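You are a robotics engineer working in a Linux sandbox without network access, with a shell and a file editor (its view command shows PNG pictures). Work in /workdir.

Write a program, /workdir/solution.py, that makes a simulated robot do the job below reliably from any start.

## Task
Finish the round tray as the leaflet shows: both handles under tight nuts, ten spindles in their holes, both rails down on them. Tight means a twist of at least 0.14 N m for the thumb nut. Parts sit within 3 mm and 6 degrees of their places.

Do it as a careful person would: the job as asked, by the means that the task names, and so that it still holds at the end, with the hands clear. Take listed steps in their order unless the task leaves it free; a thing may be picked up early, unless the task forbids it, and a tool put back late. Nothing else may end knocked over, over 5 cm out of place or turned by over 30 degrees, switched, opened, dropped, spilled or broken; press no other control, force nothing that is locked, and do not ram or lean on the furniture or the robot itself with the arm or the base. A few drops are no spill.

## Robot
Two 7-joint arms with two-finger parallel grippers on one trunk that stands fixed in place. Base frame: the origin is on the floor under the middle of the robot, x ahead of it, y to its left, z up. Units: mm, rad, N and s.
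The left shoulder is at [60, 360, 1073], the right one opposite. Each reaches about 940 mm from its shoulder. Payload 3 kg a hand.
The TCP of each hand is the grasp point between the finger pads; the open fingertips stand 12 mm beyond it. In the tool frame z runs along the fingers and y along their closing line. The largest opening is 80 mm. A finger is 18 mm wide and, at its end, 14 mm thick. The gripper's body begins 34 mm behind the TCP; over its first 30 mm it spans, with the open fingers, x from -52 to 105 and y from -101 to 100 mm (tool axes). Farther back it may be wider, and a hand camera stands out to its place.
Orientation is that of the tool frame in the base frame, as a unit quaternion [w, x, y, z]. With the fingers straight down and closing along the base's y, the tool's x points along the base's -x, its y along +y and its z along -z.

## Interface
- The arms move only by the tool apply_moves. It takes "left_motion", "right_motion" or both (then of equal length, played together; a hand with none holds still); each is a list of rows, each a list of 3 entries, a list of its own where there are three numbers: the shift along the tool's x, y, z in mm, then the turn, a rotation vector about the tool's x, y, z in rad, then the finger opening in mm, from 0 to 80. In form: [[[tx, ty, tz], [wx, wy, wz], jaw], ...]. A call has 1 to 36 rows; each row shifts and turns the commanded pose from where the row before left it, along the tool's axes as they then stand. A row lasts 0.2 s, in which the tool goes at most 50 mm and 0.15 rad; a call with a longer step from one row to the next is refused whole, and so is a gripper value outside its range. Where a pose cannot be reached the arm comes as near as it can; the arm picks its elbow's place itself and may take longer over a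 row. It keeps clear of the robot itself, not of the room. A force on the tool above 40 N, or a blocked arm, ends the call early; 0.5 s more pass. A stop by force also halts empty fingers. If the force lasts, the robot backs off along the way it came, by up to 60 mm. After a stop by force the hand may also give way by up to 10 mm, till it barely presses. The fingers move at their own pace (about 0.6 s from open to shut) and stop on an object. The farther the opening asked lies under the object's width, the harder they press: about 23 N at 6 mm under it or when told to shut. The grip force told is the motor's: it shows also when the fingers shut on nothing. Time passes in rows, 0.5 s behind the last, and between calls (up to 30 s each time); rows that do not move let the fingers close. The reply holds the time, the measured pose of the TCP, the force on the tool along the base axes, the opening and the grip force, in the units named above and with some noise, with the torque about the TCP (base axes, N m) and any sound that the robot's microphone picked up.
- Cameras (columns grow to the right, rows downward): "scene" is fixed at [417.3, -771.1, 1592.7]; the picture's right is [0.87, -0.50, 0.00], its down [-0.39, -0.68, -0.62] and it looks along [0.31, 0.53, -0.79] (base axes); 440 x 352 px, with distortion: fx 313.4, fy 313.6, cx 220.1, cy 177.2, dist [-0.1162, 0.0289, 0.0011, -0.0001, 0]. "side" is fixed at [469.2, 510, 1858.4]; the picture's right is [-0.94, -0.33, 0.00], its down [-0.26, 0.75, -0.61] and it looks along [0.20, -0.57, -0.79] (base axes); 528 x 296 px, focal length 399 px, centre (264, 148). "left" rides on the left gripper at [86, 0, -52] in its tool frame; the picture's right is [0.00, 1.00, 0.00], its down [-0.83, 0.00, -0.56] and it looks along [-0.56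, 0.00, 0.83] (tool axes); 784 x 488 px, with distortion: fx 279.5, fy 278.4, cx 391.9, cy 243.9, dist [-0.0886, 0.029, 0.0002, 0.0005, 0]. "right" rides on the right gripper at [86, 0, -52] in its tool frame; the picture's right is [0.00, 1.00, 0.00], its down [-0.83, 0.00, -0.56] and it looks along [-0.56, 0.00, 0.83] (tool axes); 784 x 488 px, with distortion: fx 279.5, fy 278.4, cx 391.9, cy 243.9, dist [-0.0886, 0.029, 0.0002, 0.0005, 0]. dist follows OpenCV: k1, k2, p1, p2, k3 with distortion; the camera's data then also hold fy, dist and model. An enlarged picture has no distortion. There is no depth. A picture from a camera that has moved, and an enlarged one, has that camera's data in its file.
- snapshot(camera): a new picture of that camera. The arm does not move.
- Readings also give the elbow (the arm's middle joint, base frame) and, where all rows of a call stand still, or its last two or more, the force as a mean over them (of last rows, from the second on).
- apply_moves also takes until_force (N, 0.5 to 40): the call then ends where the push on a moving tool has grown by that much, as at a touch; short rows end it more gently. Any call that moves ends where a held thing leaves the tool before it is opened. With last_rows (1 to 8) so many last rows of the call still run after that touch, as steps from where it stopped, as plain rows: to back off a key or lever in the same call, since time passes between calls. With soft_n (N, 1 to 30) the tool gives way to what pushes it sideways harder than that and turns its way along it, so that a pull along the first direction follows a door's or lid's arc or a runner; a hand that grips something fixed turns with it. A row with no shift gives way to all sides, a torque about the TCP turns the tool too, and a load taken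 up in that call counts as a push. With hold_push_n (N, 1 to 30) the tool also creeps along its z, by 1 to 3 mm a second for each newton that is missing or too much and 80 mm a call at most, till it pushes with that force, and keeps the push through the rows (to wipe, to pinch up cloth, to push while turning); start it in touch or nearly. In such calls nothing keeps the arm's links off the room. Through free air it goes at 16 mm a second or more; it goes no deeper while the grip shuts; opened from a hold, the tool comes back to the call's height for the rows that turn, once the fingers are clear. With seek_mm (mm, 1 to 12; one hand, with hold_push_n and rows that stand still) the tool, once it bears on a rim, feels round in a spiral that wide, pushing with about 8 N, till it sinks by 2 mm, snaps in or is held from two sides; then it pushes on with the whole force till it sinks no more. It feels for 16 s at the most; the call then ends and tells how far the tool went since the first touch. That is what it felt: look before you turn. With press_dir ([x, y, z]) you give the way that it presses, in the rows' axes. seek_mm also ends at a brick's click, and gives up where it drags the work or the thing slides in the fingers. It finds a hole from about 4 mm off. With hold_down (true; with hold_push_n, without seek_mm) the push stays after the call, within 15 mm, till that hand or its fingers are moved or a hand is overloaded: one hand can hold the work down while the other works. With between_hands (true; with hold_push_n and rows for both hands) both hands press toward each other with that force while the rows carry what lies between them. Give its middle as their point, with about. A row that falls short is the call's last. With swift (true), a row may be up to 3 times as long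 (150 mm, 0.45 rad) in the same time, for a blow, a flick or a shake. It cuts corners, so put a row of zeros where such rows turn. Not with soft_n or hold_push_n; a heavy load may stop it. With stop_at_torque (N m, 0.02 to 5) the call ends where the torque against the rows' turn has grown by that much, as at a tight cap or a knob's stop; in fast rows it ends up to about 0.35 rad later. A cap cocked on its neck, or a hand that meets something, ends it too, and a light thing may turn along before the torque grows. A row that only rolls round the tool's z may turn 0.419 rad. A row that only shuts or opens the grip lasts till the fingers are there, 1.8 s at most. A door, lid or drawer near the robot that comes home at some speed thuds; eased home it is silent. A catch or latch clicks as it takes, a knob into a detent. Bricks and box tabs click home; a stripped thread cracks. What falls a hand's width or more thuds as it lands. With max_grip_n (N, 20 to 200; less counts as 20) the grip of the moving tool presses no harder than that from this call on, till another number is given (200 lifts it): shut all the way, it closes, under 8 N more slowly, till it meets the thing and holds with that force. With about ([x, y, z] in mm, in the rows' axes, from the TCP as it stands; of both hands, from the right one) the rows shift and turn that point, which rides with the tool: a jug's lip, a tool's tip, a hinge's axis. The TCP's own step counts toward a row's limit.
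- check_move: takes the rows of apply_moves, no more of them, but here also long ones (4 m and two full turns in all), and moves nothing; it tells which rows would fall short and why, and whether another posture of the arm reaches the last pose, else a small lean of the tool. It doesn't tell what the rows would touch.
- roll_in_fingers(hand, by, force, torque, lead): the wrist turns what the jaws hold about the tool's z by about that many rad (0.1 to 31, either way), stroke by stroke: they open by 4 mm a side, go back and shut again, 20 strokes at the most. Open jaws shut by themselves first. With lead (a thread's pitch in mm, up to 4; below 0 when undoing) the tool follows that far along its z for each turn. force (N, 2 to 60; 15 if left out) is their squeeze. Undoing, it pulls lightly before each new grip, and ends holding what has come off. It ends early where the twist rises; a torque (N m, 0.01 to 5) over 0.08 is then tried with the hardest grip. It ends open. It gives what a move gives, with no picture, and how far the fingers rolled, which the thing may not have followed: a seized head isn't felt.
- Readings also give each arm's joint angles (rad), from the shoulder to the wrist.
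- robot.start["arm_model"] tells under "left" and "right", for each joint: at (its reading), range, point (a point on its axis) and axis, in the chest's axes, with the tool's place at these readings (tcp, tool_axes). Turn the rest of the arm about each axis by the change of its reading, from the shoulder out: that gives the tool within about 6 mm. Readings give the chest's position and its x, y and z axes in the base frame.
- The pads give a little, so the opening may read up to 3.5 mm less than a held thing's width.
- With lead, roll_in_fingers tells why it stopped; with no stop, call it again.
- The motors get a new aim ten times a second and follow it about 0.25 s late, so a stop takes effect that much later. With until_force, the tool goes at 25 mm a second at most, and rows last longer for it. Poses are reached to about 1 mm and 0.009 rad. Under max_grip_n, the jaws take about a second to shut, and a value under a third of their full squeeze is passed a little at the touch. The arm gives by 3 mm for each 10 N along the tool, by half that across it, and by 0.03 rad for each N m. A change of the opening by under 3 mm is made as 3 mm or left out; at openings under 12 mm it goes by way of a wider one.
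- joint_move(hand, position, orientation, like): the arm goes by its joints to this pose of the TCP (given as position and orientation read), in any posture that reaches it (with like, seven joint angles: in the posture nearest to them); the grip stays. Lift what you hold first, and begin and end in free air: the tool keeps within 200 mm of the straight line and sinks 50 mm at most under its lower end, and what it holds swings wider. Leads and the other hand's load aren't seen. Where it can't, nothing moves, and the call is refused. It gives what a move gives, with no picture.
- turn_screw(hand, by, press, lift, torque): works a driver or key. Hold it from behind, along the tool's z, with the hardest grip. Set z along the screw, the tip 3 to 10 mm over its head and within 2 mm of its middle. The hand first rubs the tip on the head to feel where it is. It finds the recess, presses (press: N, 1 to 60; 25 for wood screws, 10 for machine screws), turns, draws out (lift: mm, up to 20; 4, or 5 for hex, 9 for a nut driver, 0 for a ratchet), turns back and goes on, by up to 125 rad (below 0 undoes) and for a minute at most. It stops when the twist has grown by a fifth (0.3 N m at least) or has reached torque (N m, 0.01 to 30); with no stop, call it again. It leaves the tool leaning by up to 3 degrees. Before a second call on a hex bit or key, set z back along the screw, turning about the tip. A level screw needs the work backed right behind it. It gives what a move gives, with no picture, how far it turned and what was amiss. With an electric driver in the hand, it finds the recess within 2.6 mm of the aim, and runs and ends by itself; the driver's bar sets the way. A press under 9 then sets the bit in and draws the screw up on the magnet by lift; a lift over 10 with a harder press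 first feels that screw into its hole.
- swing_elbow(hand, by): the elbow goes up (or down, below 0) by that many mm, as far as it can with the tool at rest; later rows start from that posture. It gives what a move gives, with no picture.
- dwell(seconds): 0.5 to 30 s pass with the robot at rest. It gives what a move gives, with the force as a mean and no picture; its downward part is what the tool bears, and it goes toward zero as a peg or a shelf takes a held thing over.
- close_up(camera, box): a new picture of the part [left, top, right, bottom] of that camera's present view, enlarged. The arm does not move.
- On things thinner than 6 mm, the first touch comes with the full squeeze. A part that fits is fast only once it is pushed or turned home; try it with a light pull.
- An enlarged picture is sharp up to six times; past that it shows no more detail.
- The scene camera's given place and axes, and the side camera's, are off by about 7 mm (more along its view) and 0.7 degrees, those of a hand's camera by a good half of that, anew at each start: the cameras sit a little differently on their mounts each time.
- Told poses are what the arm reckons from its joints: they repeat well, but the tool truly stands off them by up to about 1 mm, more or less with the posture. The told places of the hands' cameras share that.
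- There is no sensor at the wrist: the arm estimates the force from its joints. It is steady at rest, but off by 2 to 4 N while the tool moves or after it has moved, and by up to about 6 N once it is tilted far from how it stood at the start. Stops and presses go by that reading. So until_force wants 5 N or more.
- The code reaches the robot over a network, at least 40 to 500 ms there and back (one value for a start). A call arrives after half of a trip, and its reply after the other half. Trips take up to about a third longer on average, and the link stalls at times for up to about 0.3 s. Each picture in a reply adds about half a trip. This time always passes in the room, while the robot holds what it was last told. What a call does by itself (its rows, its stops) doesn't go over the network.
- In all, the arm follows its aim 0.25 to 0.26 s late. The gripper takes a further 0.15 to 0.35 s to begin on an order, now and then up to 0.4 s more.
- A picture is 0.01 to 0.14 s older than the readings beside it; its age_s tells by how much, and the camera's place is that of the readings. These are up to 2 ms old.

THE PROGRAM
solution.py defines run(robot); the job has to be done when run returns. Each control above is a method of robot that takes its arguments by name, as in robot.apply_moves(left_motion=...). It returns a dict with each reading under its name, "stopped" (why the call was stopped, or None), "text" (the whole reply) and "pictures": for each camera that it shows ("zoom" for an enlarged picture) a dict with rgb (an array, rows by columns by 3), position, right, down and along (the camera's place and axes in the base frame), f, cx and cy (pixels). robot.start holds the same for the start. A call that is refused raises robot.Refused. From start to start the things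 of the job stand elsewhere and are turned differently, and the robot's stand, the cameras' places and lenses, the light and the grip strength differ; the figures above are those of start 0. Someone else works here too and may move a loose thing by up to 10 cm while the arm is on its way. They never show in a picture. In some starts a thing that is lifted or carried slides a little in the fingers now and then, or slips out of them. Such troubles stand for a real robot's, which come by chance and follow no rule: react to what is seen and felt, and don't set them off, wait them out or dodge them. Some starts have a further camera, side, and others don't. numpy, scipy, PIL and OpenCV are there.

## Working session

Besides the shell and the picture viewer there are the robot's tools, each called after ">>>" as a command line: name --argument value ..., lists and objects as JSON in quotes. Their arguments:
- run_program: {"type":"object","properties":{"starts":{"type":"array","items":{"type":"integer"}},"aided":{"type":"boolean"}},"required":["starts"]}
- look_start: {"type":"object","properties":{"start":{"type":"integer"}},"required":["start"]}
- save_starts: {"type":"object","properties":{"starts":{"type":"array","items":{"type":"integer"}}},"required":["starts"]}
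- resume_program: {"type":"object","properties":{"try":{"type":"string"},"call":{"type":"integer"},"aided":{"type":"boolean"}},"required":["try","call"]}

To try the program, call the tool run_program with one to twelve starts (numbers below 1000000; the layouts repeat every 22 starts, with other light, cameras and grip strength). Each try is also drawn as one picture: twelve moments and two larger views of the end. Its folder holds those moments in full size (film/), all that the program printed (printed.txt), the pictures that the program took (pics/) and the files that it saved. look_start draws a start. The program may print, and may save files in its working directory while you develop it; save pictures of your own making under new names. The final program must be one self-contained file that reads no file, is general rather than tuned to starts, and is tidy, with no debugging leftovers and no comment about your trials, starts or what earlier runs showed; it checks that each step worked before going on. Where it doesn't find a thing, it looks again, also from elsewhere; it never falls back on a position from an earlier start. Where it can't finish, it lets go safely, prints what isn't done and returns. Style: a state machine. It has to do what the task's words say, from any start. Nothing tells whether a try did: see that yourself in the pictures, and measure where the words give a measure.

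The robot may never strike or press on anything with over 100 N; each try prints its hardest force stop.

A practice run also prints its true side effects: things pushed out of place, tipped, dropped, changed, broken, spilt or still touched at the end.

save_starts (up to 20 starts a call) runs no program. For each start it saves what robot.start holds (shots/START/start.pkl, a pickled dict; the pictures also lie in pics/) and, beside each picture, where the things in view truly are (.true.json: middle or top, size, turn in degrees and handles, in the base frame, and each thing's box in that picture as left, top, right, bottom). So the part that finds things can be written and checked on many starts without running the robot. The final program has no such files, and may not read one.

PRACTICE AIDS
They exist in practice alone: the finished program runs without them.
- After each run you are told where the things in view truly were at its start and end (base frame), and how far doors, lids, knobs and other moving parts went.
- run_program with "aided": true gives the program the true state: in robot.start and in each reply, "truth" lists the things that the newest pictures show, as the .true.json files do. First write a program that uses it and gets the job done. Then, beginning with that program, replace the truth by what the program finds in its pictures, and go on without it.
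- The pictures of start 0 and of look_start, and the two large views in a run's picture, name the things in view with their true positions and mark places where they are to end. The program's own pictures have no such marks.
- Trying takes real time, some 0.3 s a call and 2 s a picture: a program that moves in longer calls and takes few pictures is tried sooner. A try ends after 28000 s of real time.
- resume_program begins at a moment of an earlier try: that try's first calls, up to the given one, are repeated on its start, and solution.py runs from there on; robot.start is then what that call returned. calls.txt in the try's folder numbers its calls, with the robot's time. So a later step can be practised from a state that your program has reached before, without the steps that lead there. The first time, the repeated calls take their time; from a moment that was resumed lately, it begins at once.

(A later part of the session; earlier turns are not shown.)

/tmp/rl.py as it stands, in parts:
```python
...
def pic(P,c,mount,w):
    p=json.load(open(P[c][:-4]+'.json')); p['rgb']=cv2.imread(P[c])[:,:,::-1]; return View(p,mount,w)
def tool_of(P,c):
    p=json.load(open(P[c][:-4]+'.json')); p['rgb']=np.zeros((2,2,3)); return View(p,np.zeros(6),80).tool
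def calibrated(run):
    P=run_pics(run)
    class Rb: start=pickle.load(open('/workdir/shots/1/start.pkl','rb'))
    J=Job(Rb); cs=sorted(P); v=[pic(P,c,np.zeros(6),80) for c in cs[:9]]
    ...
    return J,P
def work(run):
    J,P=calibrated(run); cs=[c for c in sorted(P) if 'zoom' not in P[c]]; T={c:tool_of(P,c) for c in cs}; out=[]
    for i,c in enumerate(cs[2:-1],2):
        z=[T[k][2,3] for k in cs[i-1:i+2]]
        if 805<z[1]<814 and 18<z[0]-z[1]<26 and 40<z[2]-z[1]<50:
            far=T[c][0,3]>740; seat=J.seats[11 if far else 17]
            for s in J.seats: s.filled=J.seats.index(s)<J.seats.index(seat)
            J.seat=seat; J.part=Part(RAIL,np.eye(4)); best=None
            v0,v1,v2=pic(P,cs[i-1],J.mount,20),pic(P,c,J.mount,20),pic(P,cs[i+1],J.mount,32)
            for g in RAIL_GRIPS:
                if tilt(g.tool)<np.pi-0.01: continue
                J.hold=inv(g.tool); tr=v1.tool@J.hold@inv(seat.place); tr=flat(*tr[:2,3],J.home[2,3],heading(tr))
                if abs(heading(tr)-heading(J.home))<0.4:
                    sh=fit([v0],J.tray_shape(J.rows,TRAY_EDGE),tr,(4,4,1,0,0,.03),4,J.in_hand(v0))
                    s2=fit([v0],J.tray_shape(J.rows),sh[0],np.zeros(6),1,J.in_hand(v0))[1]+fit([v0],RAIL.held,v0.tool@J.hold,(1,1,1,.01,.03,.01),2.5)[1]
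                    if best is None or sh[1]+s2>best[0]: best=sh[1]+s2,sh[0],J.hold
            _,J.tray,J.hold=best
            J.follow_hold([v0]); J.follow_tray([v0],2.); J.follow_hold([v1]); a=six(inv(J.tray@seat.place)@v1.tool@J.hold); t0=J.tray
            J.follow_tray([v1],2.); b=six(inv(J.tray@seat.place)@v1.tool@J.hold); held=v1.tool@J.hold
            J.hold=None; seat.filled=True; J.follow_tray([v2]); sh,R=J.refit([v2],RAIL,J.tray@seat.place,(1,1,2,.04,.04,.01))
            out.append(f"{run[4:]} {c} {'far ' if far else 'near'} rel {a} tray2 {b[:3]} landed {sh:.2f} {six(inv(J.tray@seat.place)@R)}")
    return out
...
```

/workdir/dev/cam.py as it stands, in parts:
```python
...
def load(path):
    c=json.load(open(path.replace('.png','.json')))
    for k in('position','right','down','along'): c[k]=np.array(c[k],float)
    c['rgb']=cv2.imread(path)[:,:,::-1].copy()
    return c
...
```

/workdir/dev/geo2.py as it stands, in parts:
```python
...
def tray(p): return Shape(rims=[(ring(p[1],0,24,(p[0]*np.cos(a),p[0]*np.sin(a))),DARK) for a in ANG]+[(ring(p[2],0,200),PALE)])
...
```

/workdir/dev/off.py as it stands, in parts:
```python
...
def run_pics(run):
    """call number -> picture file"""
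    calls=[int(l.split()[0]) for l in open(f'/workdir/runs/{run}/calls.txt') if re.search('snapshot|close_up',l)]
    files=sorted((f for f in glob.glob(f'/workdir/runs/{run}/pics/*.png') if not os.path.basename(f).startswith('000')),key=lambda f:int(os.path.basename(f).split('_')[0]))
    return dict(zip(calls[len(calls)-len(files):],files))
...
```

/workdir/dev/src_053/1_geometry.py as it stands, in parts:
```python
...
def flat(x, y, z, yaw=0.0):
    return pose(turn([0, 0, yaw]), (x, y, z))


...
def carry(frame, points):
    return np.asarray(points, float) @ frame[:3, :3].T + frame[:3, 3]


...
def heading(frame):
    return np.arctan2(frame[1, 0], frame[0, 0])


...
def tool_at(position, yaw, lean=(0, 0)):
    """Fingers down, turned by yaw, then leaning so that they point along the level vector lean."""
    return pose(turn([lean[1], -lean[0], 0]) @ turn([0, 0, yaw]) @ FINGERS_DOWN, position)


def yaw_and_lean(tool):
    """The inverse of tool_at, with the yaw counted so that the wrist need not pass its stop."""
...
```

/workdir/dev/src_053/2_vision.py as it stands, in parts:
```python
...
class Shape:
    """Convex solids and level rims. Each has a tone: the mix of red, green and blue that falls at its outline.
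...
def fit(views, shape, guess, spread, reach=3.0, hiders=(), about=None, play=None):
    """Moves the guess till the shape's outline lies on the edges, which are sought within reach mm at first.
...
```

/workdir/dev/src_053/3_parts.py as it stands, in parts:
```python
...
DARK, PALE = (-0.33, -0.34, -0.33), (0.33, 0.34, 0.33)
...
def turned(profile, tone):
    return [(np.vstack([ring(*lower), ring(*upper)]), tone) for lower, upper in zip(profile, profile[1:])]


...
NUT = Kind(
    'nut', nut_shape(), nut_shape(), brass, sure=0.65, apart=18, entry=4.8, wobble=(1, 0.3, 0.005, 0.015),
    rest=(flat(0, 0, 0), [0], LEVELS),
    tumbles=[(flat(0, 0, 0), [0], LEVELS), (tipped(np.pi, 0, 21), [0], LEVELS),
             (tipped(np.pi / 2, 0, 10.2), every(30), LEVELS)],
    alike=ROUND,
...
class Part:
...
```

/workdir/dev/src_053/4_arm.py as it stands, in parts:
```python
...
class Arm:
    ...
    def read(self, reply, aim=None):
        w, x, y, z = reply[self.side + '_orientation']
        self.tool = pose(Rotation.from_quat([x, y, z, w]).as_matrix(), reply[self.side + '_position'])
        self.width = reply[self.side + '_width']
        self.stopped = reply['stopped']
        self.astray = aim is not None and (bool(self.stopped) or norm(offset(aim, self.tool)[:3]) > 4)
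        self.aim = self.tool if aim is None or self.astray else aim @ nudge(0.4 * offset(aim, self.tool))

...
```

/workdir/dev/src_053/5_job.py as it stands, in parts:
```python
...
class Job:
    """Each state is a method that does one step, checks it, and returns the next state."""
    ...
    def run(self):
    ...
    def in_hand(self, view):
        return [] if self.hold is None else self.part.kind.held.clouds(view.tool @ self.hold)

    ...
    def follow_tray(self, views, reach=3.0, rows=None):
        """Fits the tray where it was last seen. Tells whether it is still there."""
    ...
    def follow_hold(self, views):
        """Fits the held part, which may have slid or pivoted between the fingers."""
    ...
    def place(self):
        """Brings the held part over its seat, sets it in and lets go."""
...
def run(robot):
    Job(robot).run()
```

View /tmp/a.png

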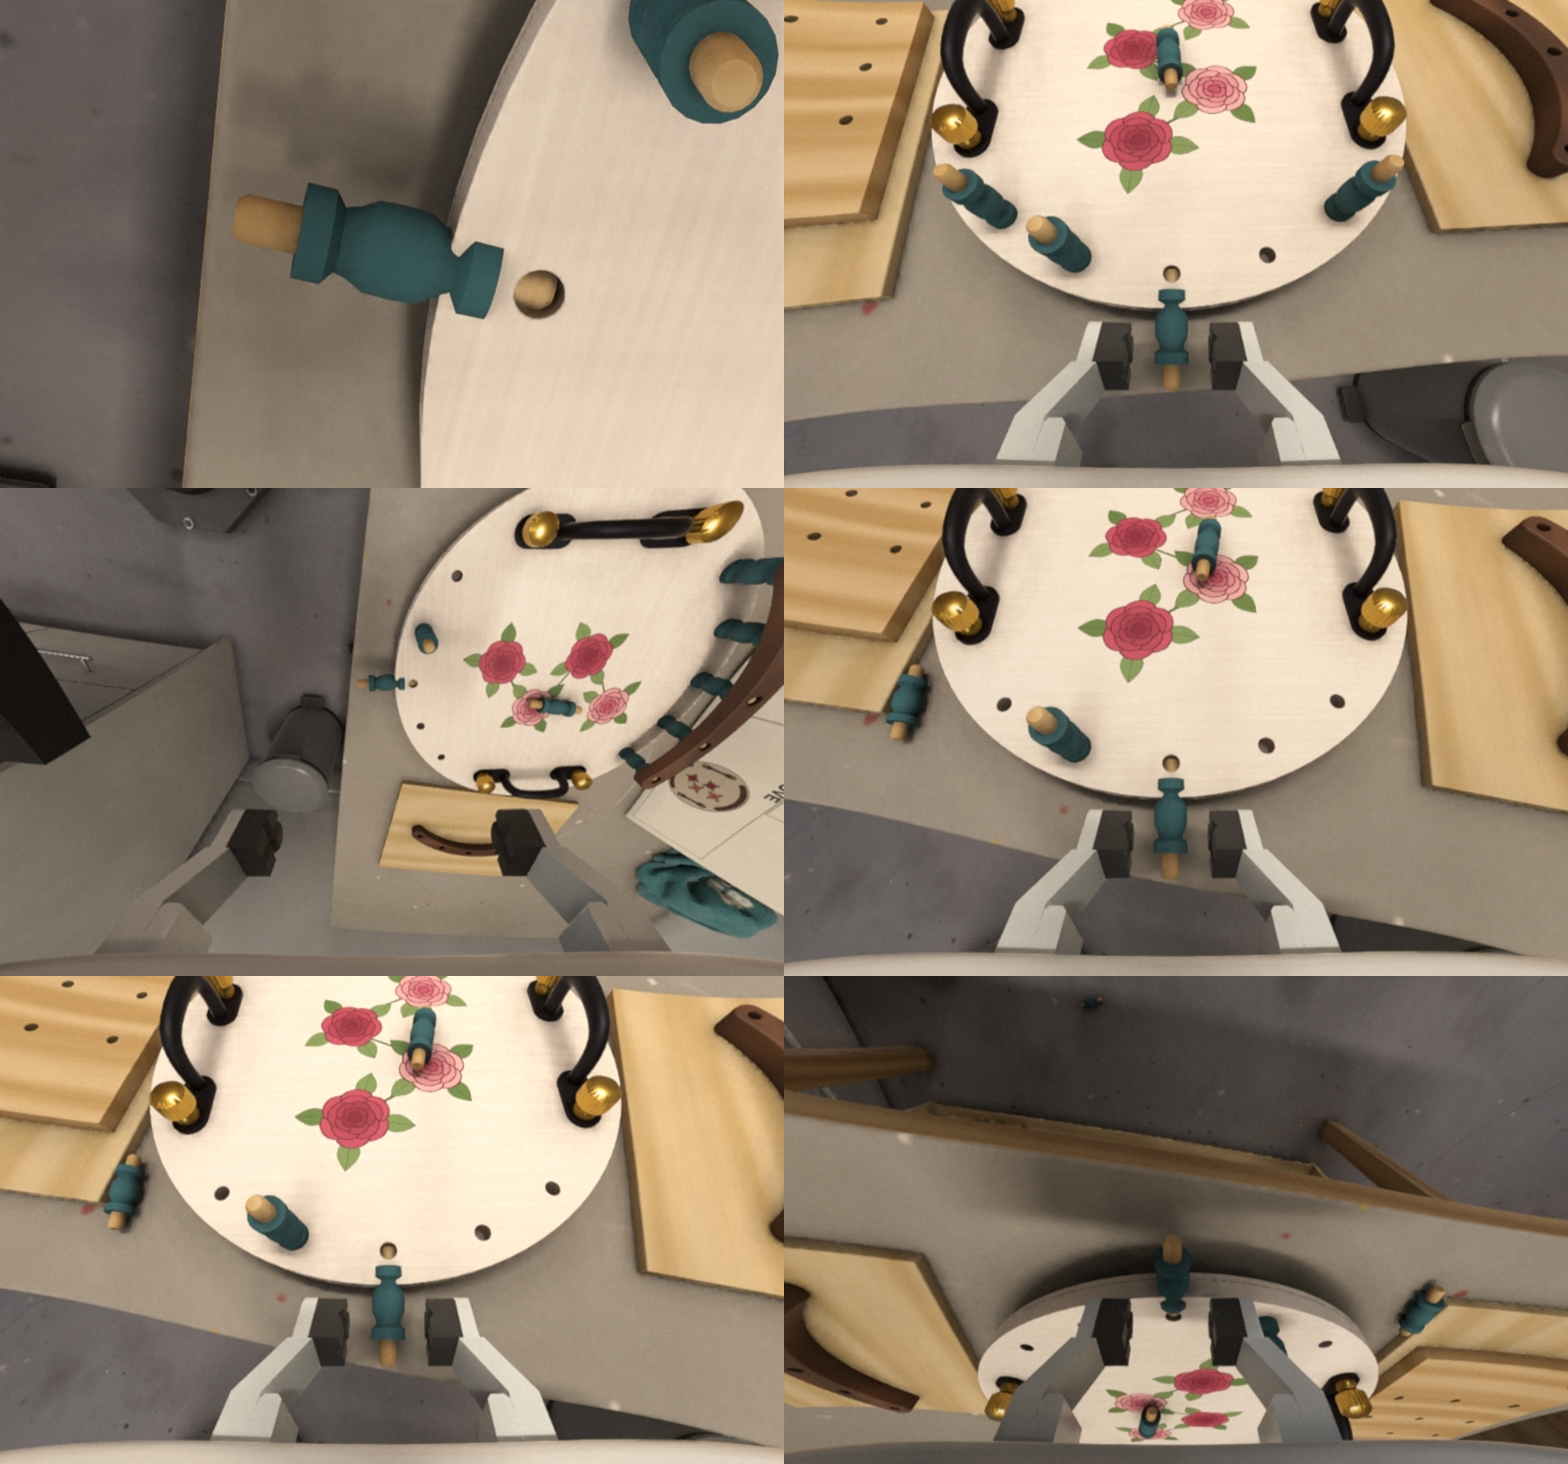

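```bash
cd /workdir; for f in runs/038_*/cyc.txt runs/039_*/cyc.txt runs/040_*/cyc.txt; do echo "$f $(grep -c '^G' $f) $(grep -E 'first|BAD|REGRIP|UNSEEN' $f | tr '\n' ';' | cut -c1-150)"; done; python3 - <<'E'
import pickle,glob,numpy as np
for f in sorted(glob.glob('/workdir/runs/*/rec.pkl')):
    R=pickle.load(open(f,'rb')); print(f[14:-8],len(R),R[-1].get('bad'),'h %.2f'%R[-1].get('h',9), 'hs',np.round([min(r.get('h',9) for r in R),max(r.get('h',-9) for r in R)],1))
E
grep -h FIRST runs/*/debug.txt | awk '{print $2}' | sort | uniq -c
```

```text
runs/038_start29/cyc.txt 1 UNSEEN ;
runs/038_start30/cyc.txt 0 
runs/038_start31/cyc.txt 2 P 1.9 -0.2 in row 12 (right hand) 20.1 ('', '', '') BAD;
runs/038_start32/cyc.txt 4 UNSEEN ;
runs/038_start33/cyc.txt 1 UNSEEN ;
runs/038_start34/cyc.txt 0 P 2.3 2.2 in row 4 (right hand): 6.8 ('', 'H', 'HH') BAD;
runs/038_start37/cyc.txt 4 UNSEEN ;
runs/038_start38/cyc.txt 1 P 11.0 11.0 in row 6 (right hand): 20.1 ('', '', '') BAD;
runs/038_start42/cyc.txt 0 
runs/038_start44/cyc.txt 6 UNSEEN ;
runs/039_start29/cyc.txt 0 
runs/039_start30/cyc.txt 0 
runs/039_start31/cyc.txt 0 
runs/039_start32/cyc.txt 0 
runs/039_start33/cyc.txt 0 
runs/039_start34/cyc.txt 0 
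runs/039_start37/cyc.txt 0 
runs/039_start42/cyc.txt 0 
runs/040_start29/cyc.txt 0 first False;
runs/040_start30/cyc.txt 0 first False;
runs/040_start31/cyc.txt 0 first False;
runs/040_start32/cyc.txt 0 first False;
runs/040_start33/cyc.txt 0 first False;
runs/040_start34/cyc.txt 0 first False;
runs/040_start37/cyc.txt 0 first False;
runs/040_start42/cyc.txt 0 first False;
043_start29 5 held h -0.30 hs [-0.3  0.2]
043_start31 6 held h -0.35 hs [-0.4  0.3]
043_start32 4 open h 0.05 hs [-0.1  0.3]
043_start33 4 regrip h 9.00 hs [-0.1  0.2]
043_start47 2 held h -0.39 hs [-0.4 -0.1]
043_start48 1 held h -0.16 hs [-0.2 -0.2]
043_start52 8 held h -0.25 hs [-0.2  0.3]
044_start48 32 seen h 0.88 hs [0.7 3. ]
045_start29 3 hung h 9.00 hs [2.3 2.4]
045_start31 2 open h 0.72 hs [0.5 0.7]
045_start32 4 hung h 9.00 hs [0.7 2.7]
045_start33 8 open h 1.68 hs [1.1 2.5]
045_start36 3 regrip h 9.00 hs [0.9 1.5]
045_start47 2 hung h 9.00 hs [0.8 0.8]
045_start48 1 held h 1.01 hs [1. 1.]
045_start52 37 hung h 9.00 hs [0.5 2.7]
      1 False
     19 True
```

```bash
cd /workdir; sed -i 's/Pool(6)/Pool(2)/' /tmp/rl.py; python3 /tmp/rl.py 053 | cut -c1-170; python3 - <<'E'
import pickle,numpy as np
s=pickle.load(open('/workdir/shots/69/start.pkl','rb'))
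for side in ('left','right'):
    m=s['arm_model'][side]
    print(side, m if not isinstance(m,dict) else {k:(v if k!='joints' else '') for k,v in m.items()})
    for j in (m['joints'] if isinstance(m,dict) and 'joints' in m else []): print(j)
E
```

```text
start67 791 far  rel [-0.13  0.07  1.12  0.08 -0.03 -0.01] tray2 [ 0.08 -0.16  1.25] landed 0.97 [-0.   -0.1   0.56  0.06  0.29 -0.13]
start67 967 near rel [ 0.62 -0.24  0.81 -0.02  0.12  0.07] tray2 [ 0.28 -0.06  0.49] landed 0.95 [ 0.2  -0.27 -0.43 -0.    0.57  0.  ]
start68 680 far  rel [-0.08  0.31  0.59 -0.02  0.12 -0.05] tray2 [-0.26  0.35  0.52] landed 0.99 [-0.17 -0.08 -0.39  0.17  0.09  0.05]
start68 856 near rel [ 0.69  0.17  0.97 -0.03 -0.26  0.03] tray2 [1.04 0.25 0.59] landed 0.99 [ 0.77  0.02  0.3   0.04  0.33 -0.06]

start70 637 far  rel [-0.28  0.32  1.09  0.09  0.15 -0.23] tray2 [-0.37  0.17  0.96] landed 0.98 [-0.02 -0.25 -0.16  0.14  0.34 -0.36]
start70 813 near rel [-0.11  0.44  1.72  0.01 -0.06 -0.02] tray2 [-0.08  0.29  1.56] landed 0.83 [ 0.1   0.1  -0.05 -0.07 -0.29 -0.03]
start71 678 far  rel [ 0.01 -0.54  0.82 -0.2  -0.16 -0.02] tray2 [ 0.27 -0.45  1.05] landed 0.95 [ 0.01 -0.12  0.55 -0.09  0.51  0.27]
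start71 854 near rel [ 0.31 -0.21  0.57 -0.03 -0.17  0.02] tray2 [ 0.21 -0.03  0.83] landed 0.97 [-0.03  0.08 -0.34  0.13  0.63 -0.12]
start72 641 far  rel [-0.08 -0.13  1.61  0.01 -0.13 -0.41] tray2 [-0.06  0.16  1.87] landed 0.96 [ 0.36 -0.27 -0.25  0.03  0.49  0.09]
start72 818 near rel [ 0.18 -0.47  0.74 -0.05 -0.03  0.18] tray2 [ 0.02 -0.42  0.51] landed 0.13 [-0.32 -0.15 -0.71 -0.98 -0.87 -0.33]
start73 667 far  rel [-0.12 -0.07  1.56 -0.05 -0.28  0.01] tray2 [ 0.5  -0.18  1.21] landed 0.97 [0.33 0.   0.33 0.18 0.61 0.18]
start73 843 near rel [-0.08  0.29  0.51  0.24  0.18 -0.05] tray2 [-0.24  0.31  0.43] landed 0.95 [-0.29  0.3  -0.85 -0.07  0.72 -0.09]
start74 665 far  rel [-0.12 -0.04  0.89 -0.38  0.12  0.03] tray2 [-0.2  -0.36  0.78] landed 0.98 [-0.58 -0.26 -0.2   0.13  0.27  0.09]
start74 841 near rel [ 0.32  0.78  1.   -0.18  0.19  0.11] tray2 [0.5  0.68 0.91] landed 0.11 [ 0.33  0.1   0.46 -0.53  0.08 -0.12]
start75 644 far  rel [ 0.5   0.53  1.13 -0.02 -0.04 -0.26] tray2 [0.44 0.13 0.98] landed 0.97 [-0.16  0.71  0.1  -0.01  0.4   0.34]
start75 820 near rel [-0.52 -0.04  1.24  0.12 -0.06 -0.3 ] tray2 [-0.82 -0.28  1.35] landed 0.98 [ 0.42 -0.01  0.23  0.18  0.53 -0.05]
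start76 766 far  rel [-0.03  0.04  1.8  -0.36 -0.06 -0.16] tray2 [0.2  0.11 1.95] landed 0.98 [ 0.04 -0.22 -0.64  0.22  0.93 -0.27]
start77 678 far  rel [-0.12  0.37  2.01  0.07 -0.26  0.19] tray2 [0.08 0.29 2.06] landed 0.99 [-0.03  0.36 -0.52  0.16  0.56  0.12]
start77 856 near rel [ 0.41  0.44  1.69 -0.3   0.29  0.16] tray2 [0.78 0.33 1.51] landed 0.35 [-1.95  0.9   0.16 -2.55 -2.16 -0.61]
start77 1197 near rel [ 0.02  0.16  0.86 -0.06 -0.44  0.44] tray2 [0.21 0.15 0.79] landed 0.98 [-0.02  0.11 -0.23  0.05  0.74  0.16]
start78 791 far  rel [-0.34  0.16  1.44  0.31  0.02  0.06] tray2 [-0.48  0.2   1.47] landed 0.99 [-0.27 -0.4   0.53  0.2   0.26 -0.09]
start78 992 near rel [-0.62  0.42  0.95  0.01  0.26  0.03] tray2 [-0.64  0.25  0.77] landed 0.97 [ 0.07 -0.31 -0.85 -0.14  0.36 -0.02]
left {'at': [-0.56287, -0.27053, 0.01658, 2.59391, 0.00611, 0.81856, -0.551], 'range': [[-2.86234, 2.86234], [-1.72788, 1.72788], [-2.86234, 2.86234], [0.10472, 3.03687], [-2.86234, 2.86234], [-0.57596, 3.12414], [-3.64774, 2.07694]], 'point': [[60.0, 360.0, 0.0], [60.0, 360.0, 0.0], [-11.4, 315.0, 304.5], [56.6, 356.2, 326.6], [343.6, 532.1, 124.2], [343.6, 532.1, 124.2], [418.5, 578.1, 17.2]], 'axis': [[0.0, 0.0, -1.0], [-0.5336, 0.8457, 0.0], [0.2259, 0.1426, -0.9637], [-0.5201, 0.8541, 0.0044], [-0.6218, -0.3821, 0.6836], [-0.5237, 0.8519, -0.0001], [0.0005, 0.0004, 1.0]], 'slides': [False, False, False, False, False, False, False], 'tcp': [418.5, 578.1, -82.8], 'tool_axes': [[-1.0, -0.0001, 0.0005], [-0.0001, 1.0, -0.0004], [-0.0005, -0.0004, -1.0]]}
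right {'at': [0.0075, -0.51836, 0.06423, 2.66983, 0.03438, 0.99222, 0.04817], 'range': [[-2.86234, 2.86234], [-1.72788, 1.72788], [-2.86234, 2.86234], [0.10472, 3.03687], [-2.86234, 2.86234], [-0.57596, 3.12414], [-3.64774, 2.07694]], 'point': [[60.0, -360.0, 0.0], [60.0, -360.0, 0.0], [-96.6, -361.2, 274.5], [-25.1, -355.3, 315.3], [340.7, -336.6, 173.4], [340.7, -336.6, 173.4], [428.3, -333.1, 66.2]], 'axis': [[0.0, 0.0, 1.0], [-0.0076, 1.0, 0.0], [-0.4955, -0.0038, 0.8686], [-0.0634, 0.9975, -0.0318], [0.8351, 0.0355, -0.549], [-0.0445, 0.999, -0.0031], [-0.0024, -0.0032, -1.0]], 'slides': [False, False, False, False, False, False, False], 'tcp': [428.1, -333.4, -33.8], 'tool_axes': [[-1.0, 0.0037, 0.0024], [0.0037, 1.0, -0.0032], [-0.0024, -0.0032, -1.0]]}
```

```bash
cd /workdir; python3 /tmp/rl.py 051 | cut -c1-170; ls runs/042_start47/pics | head -3; ls /tmp/*.py /tmp/*.sh | tr '\n' ' '
```

```text
start55 652 far  rel [ 0.18  0.08  1.38 -0.26 -0.12  0.14] tray2 [ 0.7  -0.28  1.27] landed 0.99 [ 0.04  0.    0.4   0.1   0.15 -0.23]
start55 828 near rel [-0.42  0.18  0.59  0.08  0.1   0.19] tray2 [-0.3   0.09  0.52] landed 0.96 [-0.33  0.32 -0.14  0.03  0.28 -0.01]
start56 701 far  rel [ 0.11  0.44  1.41 -0.08  0.01 -0.04] tray2 [0.27 0.45 1.36] landed 0.98 [-0.14  0.41 -0.78  0.22  0.7  -0.  ]
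start56 877 near rel [-0.22 -0.38  1.35 -0.18 -0.27  0.06] tray2 [-0.34 -0.43  1.01] landed 0.96 [-0.2   0.16 -0.64 -0.11  0.51 -0.04]
start57 654 far  rel [ 0.66 -0.51  0.63 -0.09  0.11 -0.14] tray2 [ 0.59 -0.25  0.68] landed 0.69 [ 0.12  0.23 -0.58  0.73 -0.37  0.2 ]
start57 871 near rel [-0.19  0.59  1.62  0.2   0.15  0.14] tray2 [-0.13  0.53  1.73] landed 0.94 [-0.25 -0.2  -0.58 -0.12  0.32 -0.17]
start57 982 far  rel [ 0.35 -2.52  1.45  0.13 -0.35 -0.98] tray2 [ 0.35 -2.52  1.45] landed 0.96 [ 0.27 -2.11 -0.51  0.01  1.41 -0.39]
start58 695 far  rel [-0.45  0.55  0.49  0.05 -0.11 -0.16] tray2 [-0.71  0.64  0.3 ] landed 0.99 [ 0.14 -0.23  0.03  0.1   0.53  0.16]
start59 737 far  rel [ 0.48  0.32  0.99  0.08 -0.22 -0.03] tray2 [0.65 0.38 1.  ] landed 0.97 [ 0.2   0.14 -0.14  0.23  0.27 -0.  ]
start59 986 near rel [-0.84 -0.3   0.81 -0.06 -0.02  0.16] tray2 [-0.58 -0.41  0.7 ] landed 0.97 [-0.18 -0.09 -0.77 -0.16  0.61 -0.05]
start60 928 far  rel [ 0.6  -0.43  0.28 -0.16 -0.26 -0.25] tray2 [ 0.74 -0.37  0.38] landed 0.99 [ 0.17 -0.65 -0.14  0.13  0.73  0.06]
start60 1185 near rel [-0.26  0.92  0.51 -0.19 -0.2   0.37] tray2 [-0.01  0.92  0.12] landed 0.97 [-0.09  0.05 -0.18  0.1   0.68  0.16]
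start61 697 far  rel [ 0.05  0.68  1.36  0.03 -0.5  -0.11] tray2 [-0.04  0.44  1.26] landed 0.95 [-0.29 -0.29 -0.05 -0.02  1.16 -0.12]
start62 654 far  rel [ 0.32  0.65  0.81 -0.1   0.04  0.25] tray2 [0.76 0.59 0.65] landed 0.97 [ 0.42  0.66 -0.08  0.11  0.38  0.25]
start62 838 near rel [ 0.28 -0.64  1.2  -0.05  0.15  0.11] tray2 [ 0.12 -0.56  1.38] landed 0.96 [ 0.19 -0.45 -0.45 -0.04  0.49  0.05]
start63 692 far  rel [-0.21  0.15  0.74 -0.21 -1.15 -0.3 ] tray2 [-0.18  0.19  0.86] landed 0.96 [-0.31  0.32  0.31  0.16  0.36  0.09]
start63 868 near rel [-0.12 -0.53  0.67 -0.01 -0.38 -0.25] tray2 [ 0.03 -0.56  0.46] landed 0.96 [ 0.05 -0.29 -0.39 -0.17  0.23 -0.3 ]
start64 655 far  rel [-0.55  0.39  0.87 -0.08 -0.28  0.1 ] tray2 [-0.55  0.18  0.61] landed 0.93 [-0.14  0.39 -0.48  0.12  0.92 -0.03]
start64 832 near rel [ 0.72 -0.43  1.21  0.02  0.06  0.18] tray2 [ 0.51 -0.38  0.97] landed 0.96 [-0.03 -0.22 -0.46 -0.04  0.51 -0.19]
start65 665 far  rel [-0.29 -0.07  1.17  0.01 -0.08 -0.04] tray2 [-0.47 -0.32  1.38] landed 0.99 [-0.48 -0.36 -0.11 -0.01  0.59  0.06]
start65 841 near rel [ 0.42 -0.14  0.6   0.15  0.05 -0.2 ] tray2 [ 0.74 -0.4   0.66] landed 0.96 [ 0.49 -0.41 -0.24  0.08  0.55 -0.26]
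start66 657 far  rel [ 0.36  0.21  1.44 -0.09 -0.02 -0.3 ] tray2 [0.36 0.31 1.38] landed 0.99 [ 0.24 -0.5  -0.33  0.21  0.68 -0.21]
start66 833 near rel [ 0.24 -0.44  0.81 -0.03 -0.1  -0.05] tray2 [-0.03 -0.38  0.46] landed 0.98 [-0.25 -0.44 -0.05 -0.1   0.3  -0.1 ]
/tmp/an43.py /tmp/an44.py /tmp/an45.py /tmp/b1.py /tmp/c1.py /tmp/c2.py /tmp/collect.py /tmp/cs.py /tmp/d1.py /tmp/d2.py /tmp/d3.py /tmp/e1.py /tmp/e2.py /tmp/e3.py /tmp/e4.py /tmp/e5.py /tmp/f69.py /tmp/f69b.py /tmp/f69c.py /tmp/f69d.py /tmp/f70.py /tmp/fg.py /tmp/gaps.py /tmp/h1.py /tmp/h2.py /tmp/h3.py /tmp/h4.py /tmp/hand.py /tmp/m.sh /tmp/n1.py /tmp/n2.py /tmp/n3.py /tmp/n4.py /tmp/nc.py /tmp/nl.sh /tmp/p1.py /tmp/pads0.py /tmp/pads1.py /tmp/pads2.py /tmp/pads3.py /tmp/pl.py /tmp/pr.py /tmp/r1.py /tmp/r2.py /tmp/r3.py /tmp/r4.py /tmp/r5.py /tmp/rec.py /tmp/rec2.py /tmp/rec3.py /tmp/rl.py /tmp/rs.py /tmp/s1.py /tmp/s2.py /tmp/s3.py /tmp/s4.py /tmp/sl.py /tmp/sp.sh /tmp/summ.py /tmp/t1.py /tmp/t2.py /tmp/t3.py /tmp/t4.py /tmp/t5.py /tmp/t6.py /tmp/t7.py /tmp/t8.py /tmp/tr.py /tmp/v.py /tmp/v1.py /tmp/v2.py /tmp/v4.py /tmp/x1.py /tmp/x10.py /tmp/x11.py /tmp/x12.py /tmp/x13.py /tmp/x14.py /tmp/x2.py /tmp/x3.py /tmp/x4.py /tmp/x5.py /tmp/x6.py /tmp/x7.py /tmp/x8.py /tmp/x9.py ls: cannot access 'runs/042_start47/pics': No such file or directory
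```

```bash
cd /workdir; cat > /tmp/nb.py <<'E'
src=open('/tmp/rl.py').read(); exec(src[:src.index('def work')])
N=pickle.load(open('/tmp/pads3.pkl','rb'))
class Rb: start=pickle.load(open('/workdir/shots/1/start.pkl','rb'))
STUD=Shape(turned([(3,3.5),(3,13.5)],PALE)+turned([(3,13.5),(2.0,14.5)],PALE))
FOOT=Shape([(c,t if k<2 else None) for k,(c,t) in enumerate(NUT.held.solids)])
def work(run):
    P=run_pics(run); mount,home=N[run][7]; rows=[]; T={c:tool_of(P,c) for c in P if c<500 and 'zoom' in P[c]}
    cs=sorted(T)
    for a,b in zip(cs,cs[1:]):
        if not(798<T[a][2,3]<808 and T[b][2,3]<794 and b-a<7 and a-1 in P and b-1 in P and abs(abs(T[b][1,3]+263)-122)<25 and 660<T[b][0,3]<770): continue
        J=Job(Rb); J.mount,J.home=mount,home
        for q in J.seats[:2]: q.filled=True
        left=T[b][1,3]>-263; far=T[b][2,0]*0+ (c_far(run,b)); J.seat=J.seats[2+2*far+(0 if left else 1)]
        J.part=Part(NUT,np.eye(4)); va=[pic(P,a-1,mount,19.3),pic(P,a,mount,19.3)]; vb=[pic(P,b-1,mount,19.3),pic(P,b,mount,19.3)]
        J.hold=inv(tool_at((0,0,17),yaw_and_lean(T[a])[0],yaw_and_lean(T[a])[1]))
        best=None
        for far in (0,1):
            J.seat=J.seats[2+2*far+(0 if left else 1)]
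            for dh in np.radians([0,-3,3,-6,6]):
                tr=flat(0,0,0,heading(home)+dh); p=(T[b]@J.hold)[:3,3]-carry(tr,J.seat.place[:3,3]); J.tray=flat(p[0],p[1],home[2,3],heading(tr))
                if J.follow_tray(va[:1],4.): best=1; break
            if best: break
        if not best: continue
        J.follow_hold(va); J.follow_hold(va); J.follow_tray(va[:1],2.); J.follow_hold(va)
        stud=J.tray@flat(*J.seat.place[:2,3],0); st,s2=fit(va[1:],STUD,stud,(1.5,1.5,0,0,0,0),2.0,J.in_hand(va[0]))
        h0=J.hold; about=flat(*va[0].tool[:3,3],yaw_and_lean(va[0].tool)[0])
        ft,s3=fit(va[1:],FOOT,va[0].tool@h0,(1.5,0.6,0,0,0,0),1.5,(),about); h1=inv(va[0].tool)@ft
        R=about[:3,:3].T; tb=vb[0].tool
        rows.append((run[-2:],b,far,(tb@h0-stud)[2,3],*(R@(tb@h0-stud)[:3,3])[:2],*(R@(tb@h0-st)[:3,3])[:2],*(R@(tb@h1-st)[:3,3])[:2],s2,s3))
    return rows
def c_far(r,b): return 0
from multiprocessing import Pool
with Pool(2) as p: R=[r for rs in p.map(work,list(N)) for r in rs]
pickle.dump(R,open('/tmp/nb.pkl','wb'))
A=np.array([r[2:] for r in R if r[0]!='69'],float); inn=A[:,1]<13
print(len(A),inn.sum())
for far in (0,1):
    for nm,m in (('in',inn),('caught',~inn)):
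        m=m&(A[:,0]==far); print('far' if far else 'near',nm,m.sum(),'mean',A[m,1:].mean(0),'sd',A[m,1:].std(0))
for r in R:
    if r[3]>=13: print(r[0],r[1],r[2],np.array(r[3:]))
E
time python3 /tmp/nb.py
```

```text
multiprocessing.pool.RemoteTraceback: 
"""
Traceback (most recent call last):
  File "/tmp/nb.py", line 13, in work
    left=T[b][1,3]>-263; far=T[b][2,0]*0+ (c_far(run,b)); J.seat=J.seats[2+2*far+(0 if left else 1)]
                                                                 ~~~~~~~^^^^^^^^^^^^^^^^^^^^^^^^^^^^
TypeError: list indices must be integers or slices, not numpy.float64
"""

The above exception was the direct cause of the following exception:

Traceback (most recent call last):
  File "/tmp/nb.py", line 33, in <module>
    with Pool(2) as p: R=[r for rs in p.map(work,list(N)) for r in rs]
                                      ~~~~~^^^^^^^^^^^^^^
TypeError: list indices must be integers or slices, not numpy.float64

real	0m0.596s
user	0m0.541s
sys	0m0.077s
```

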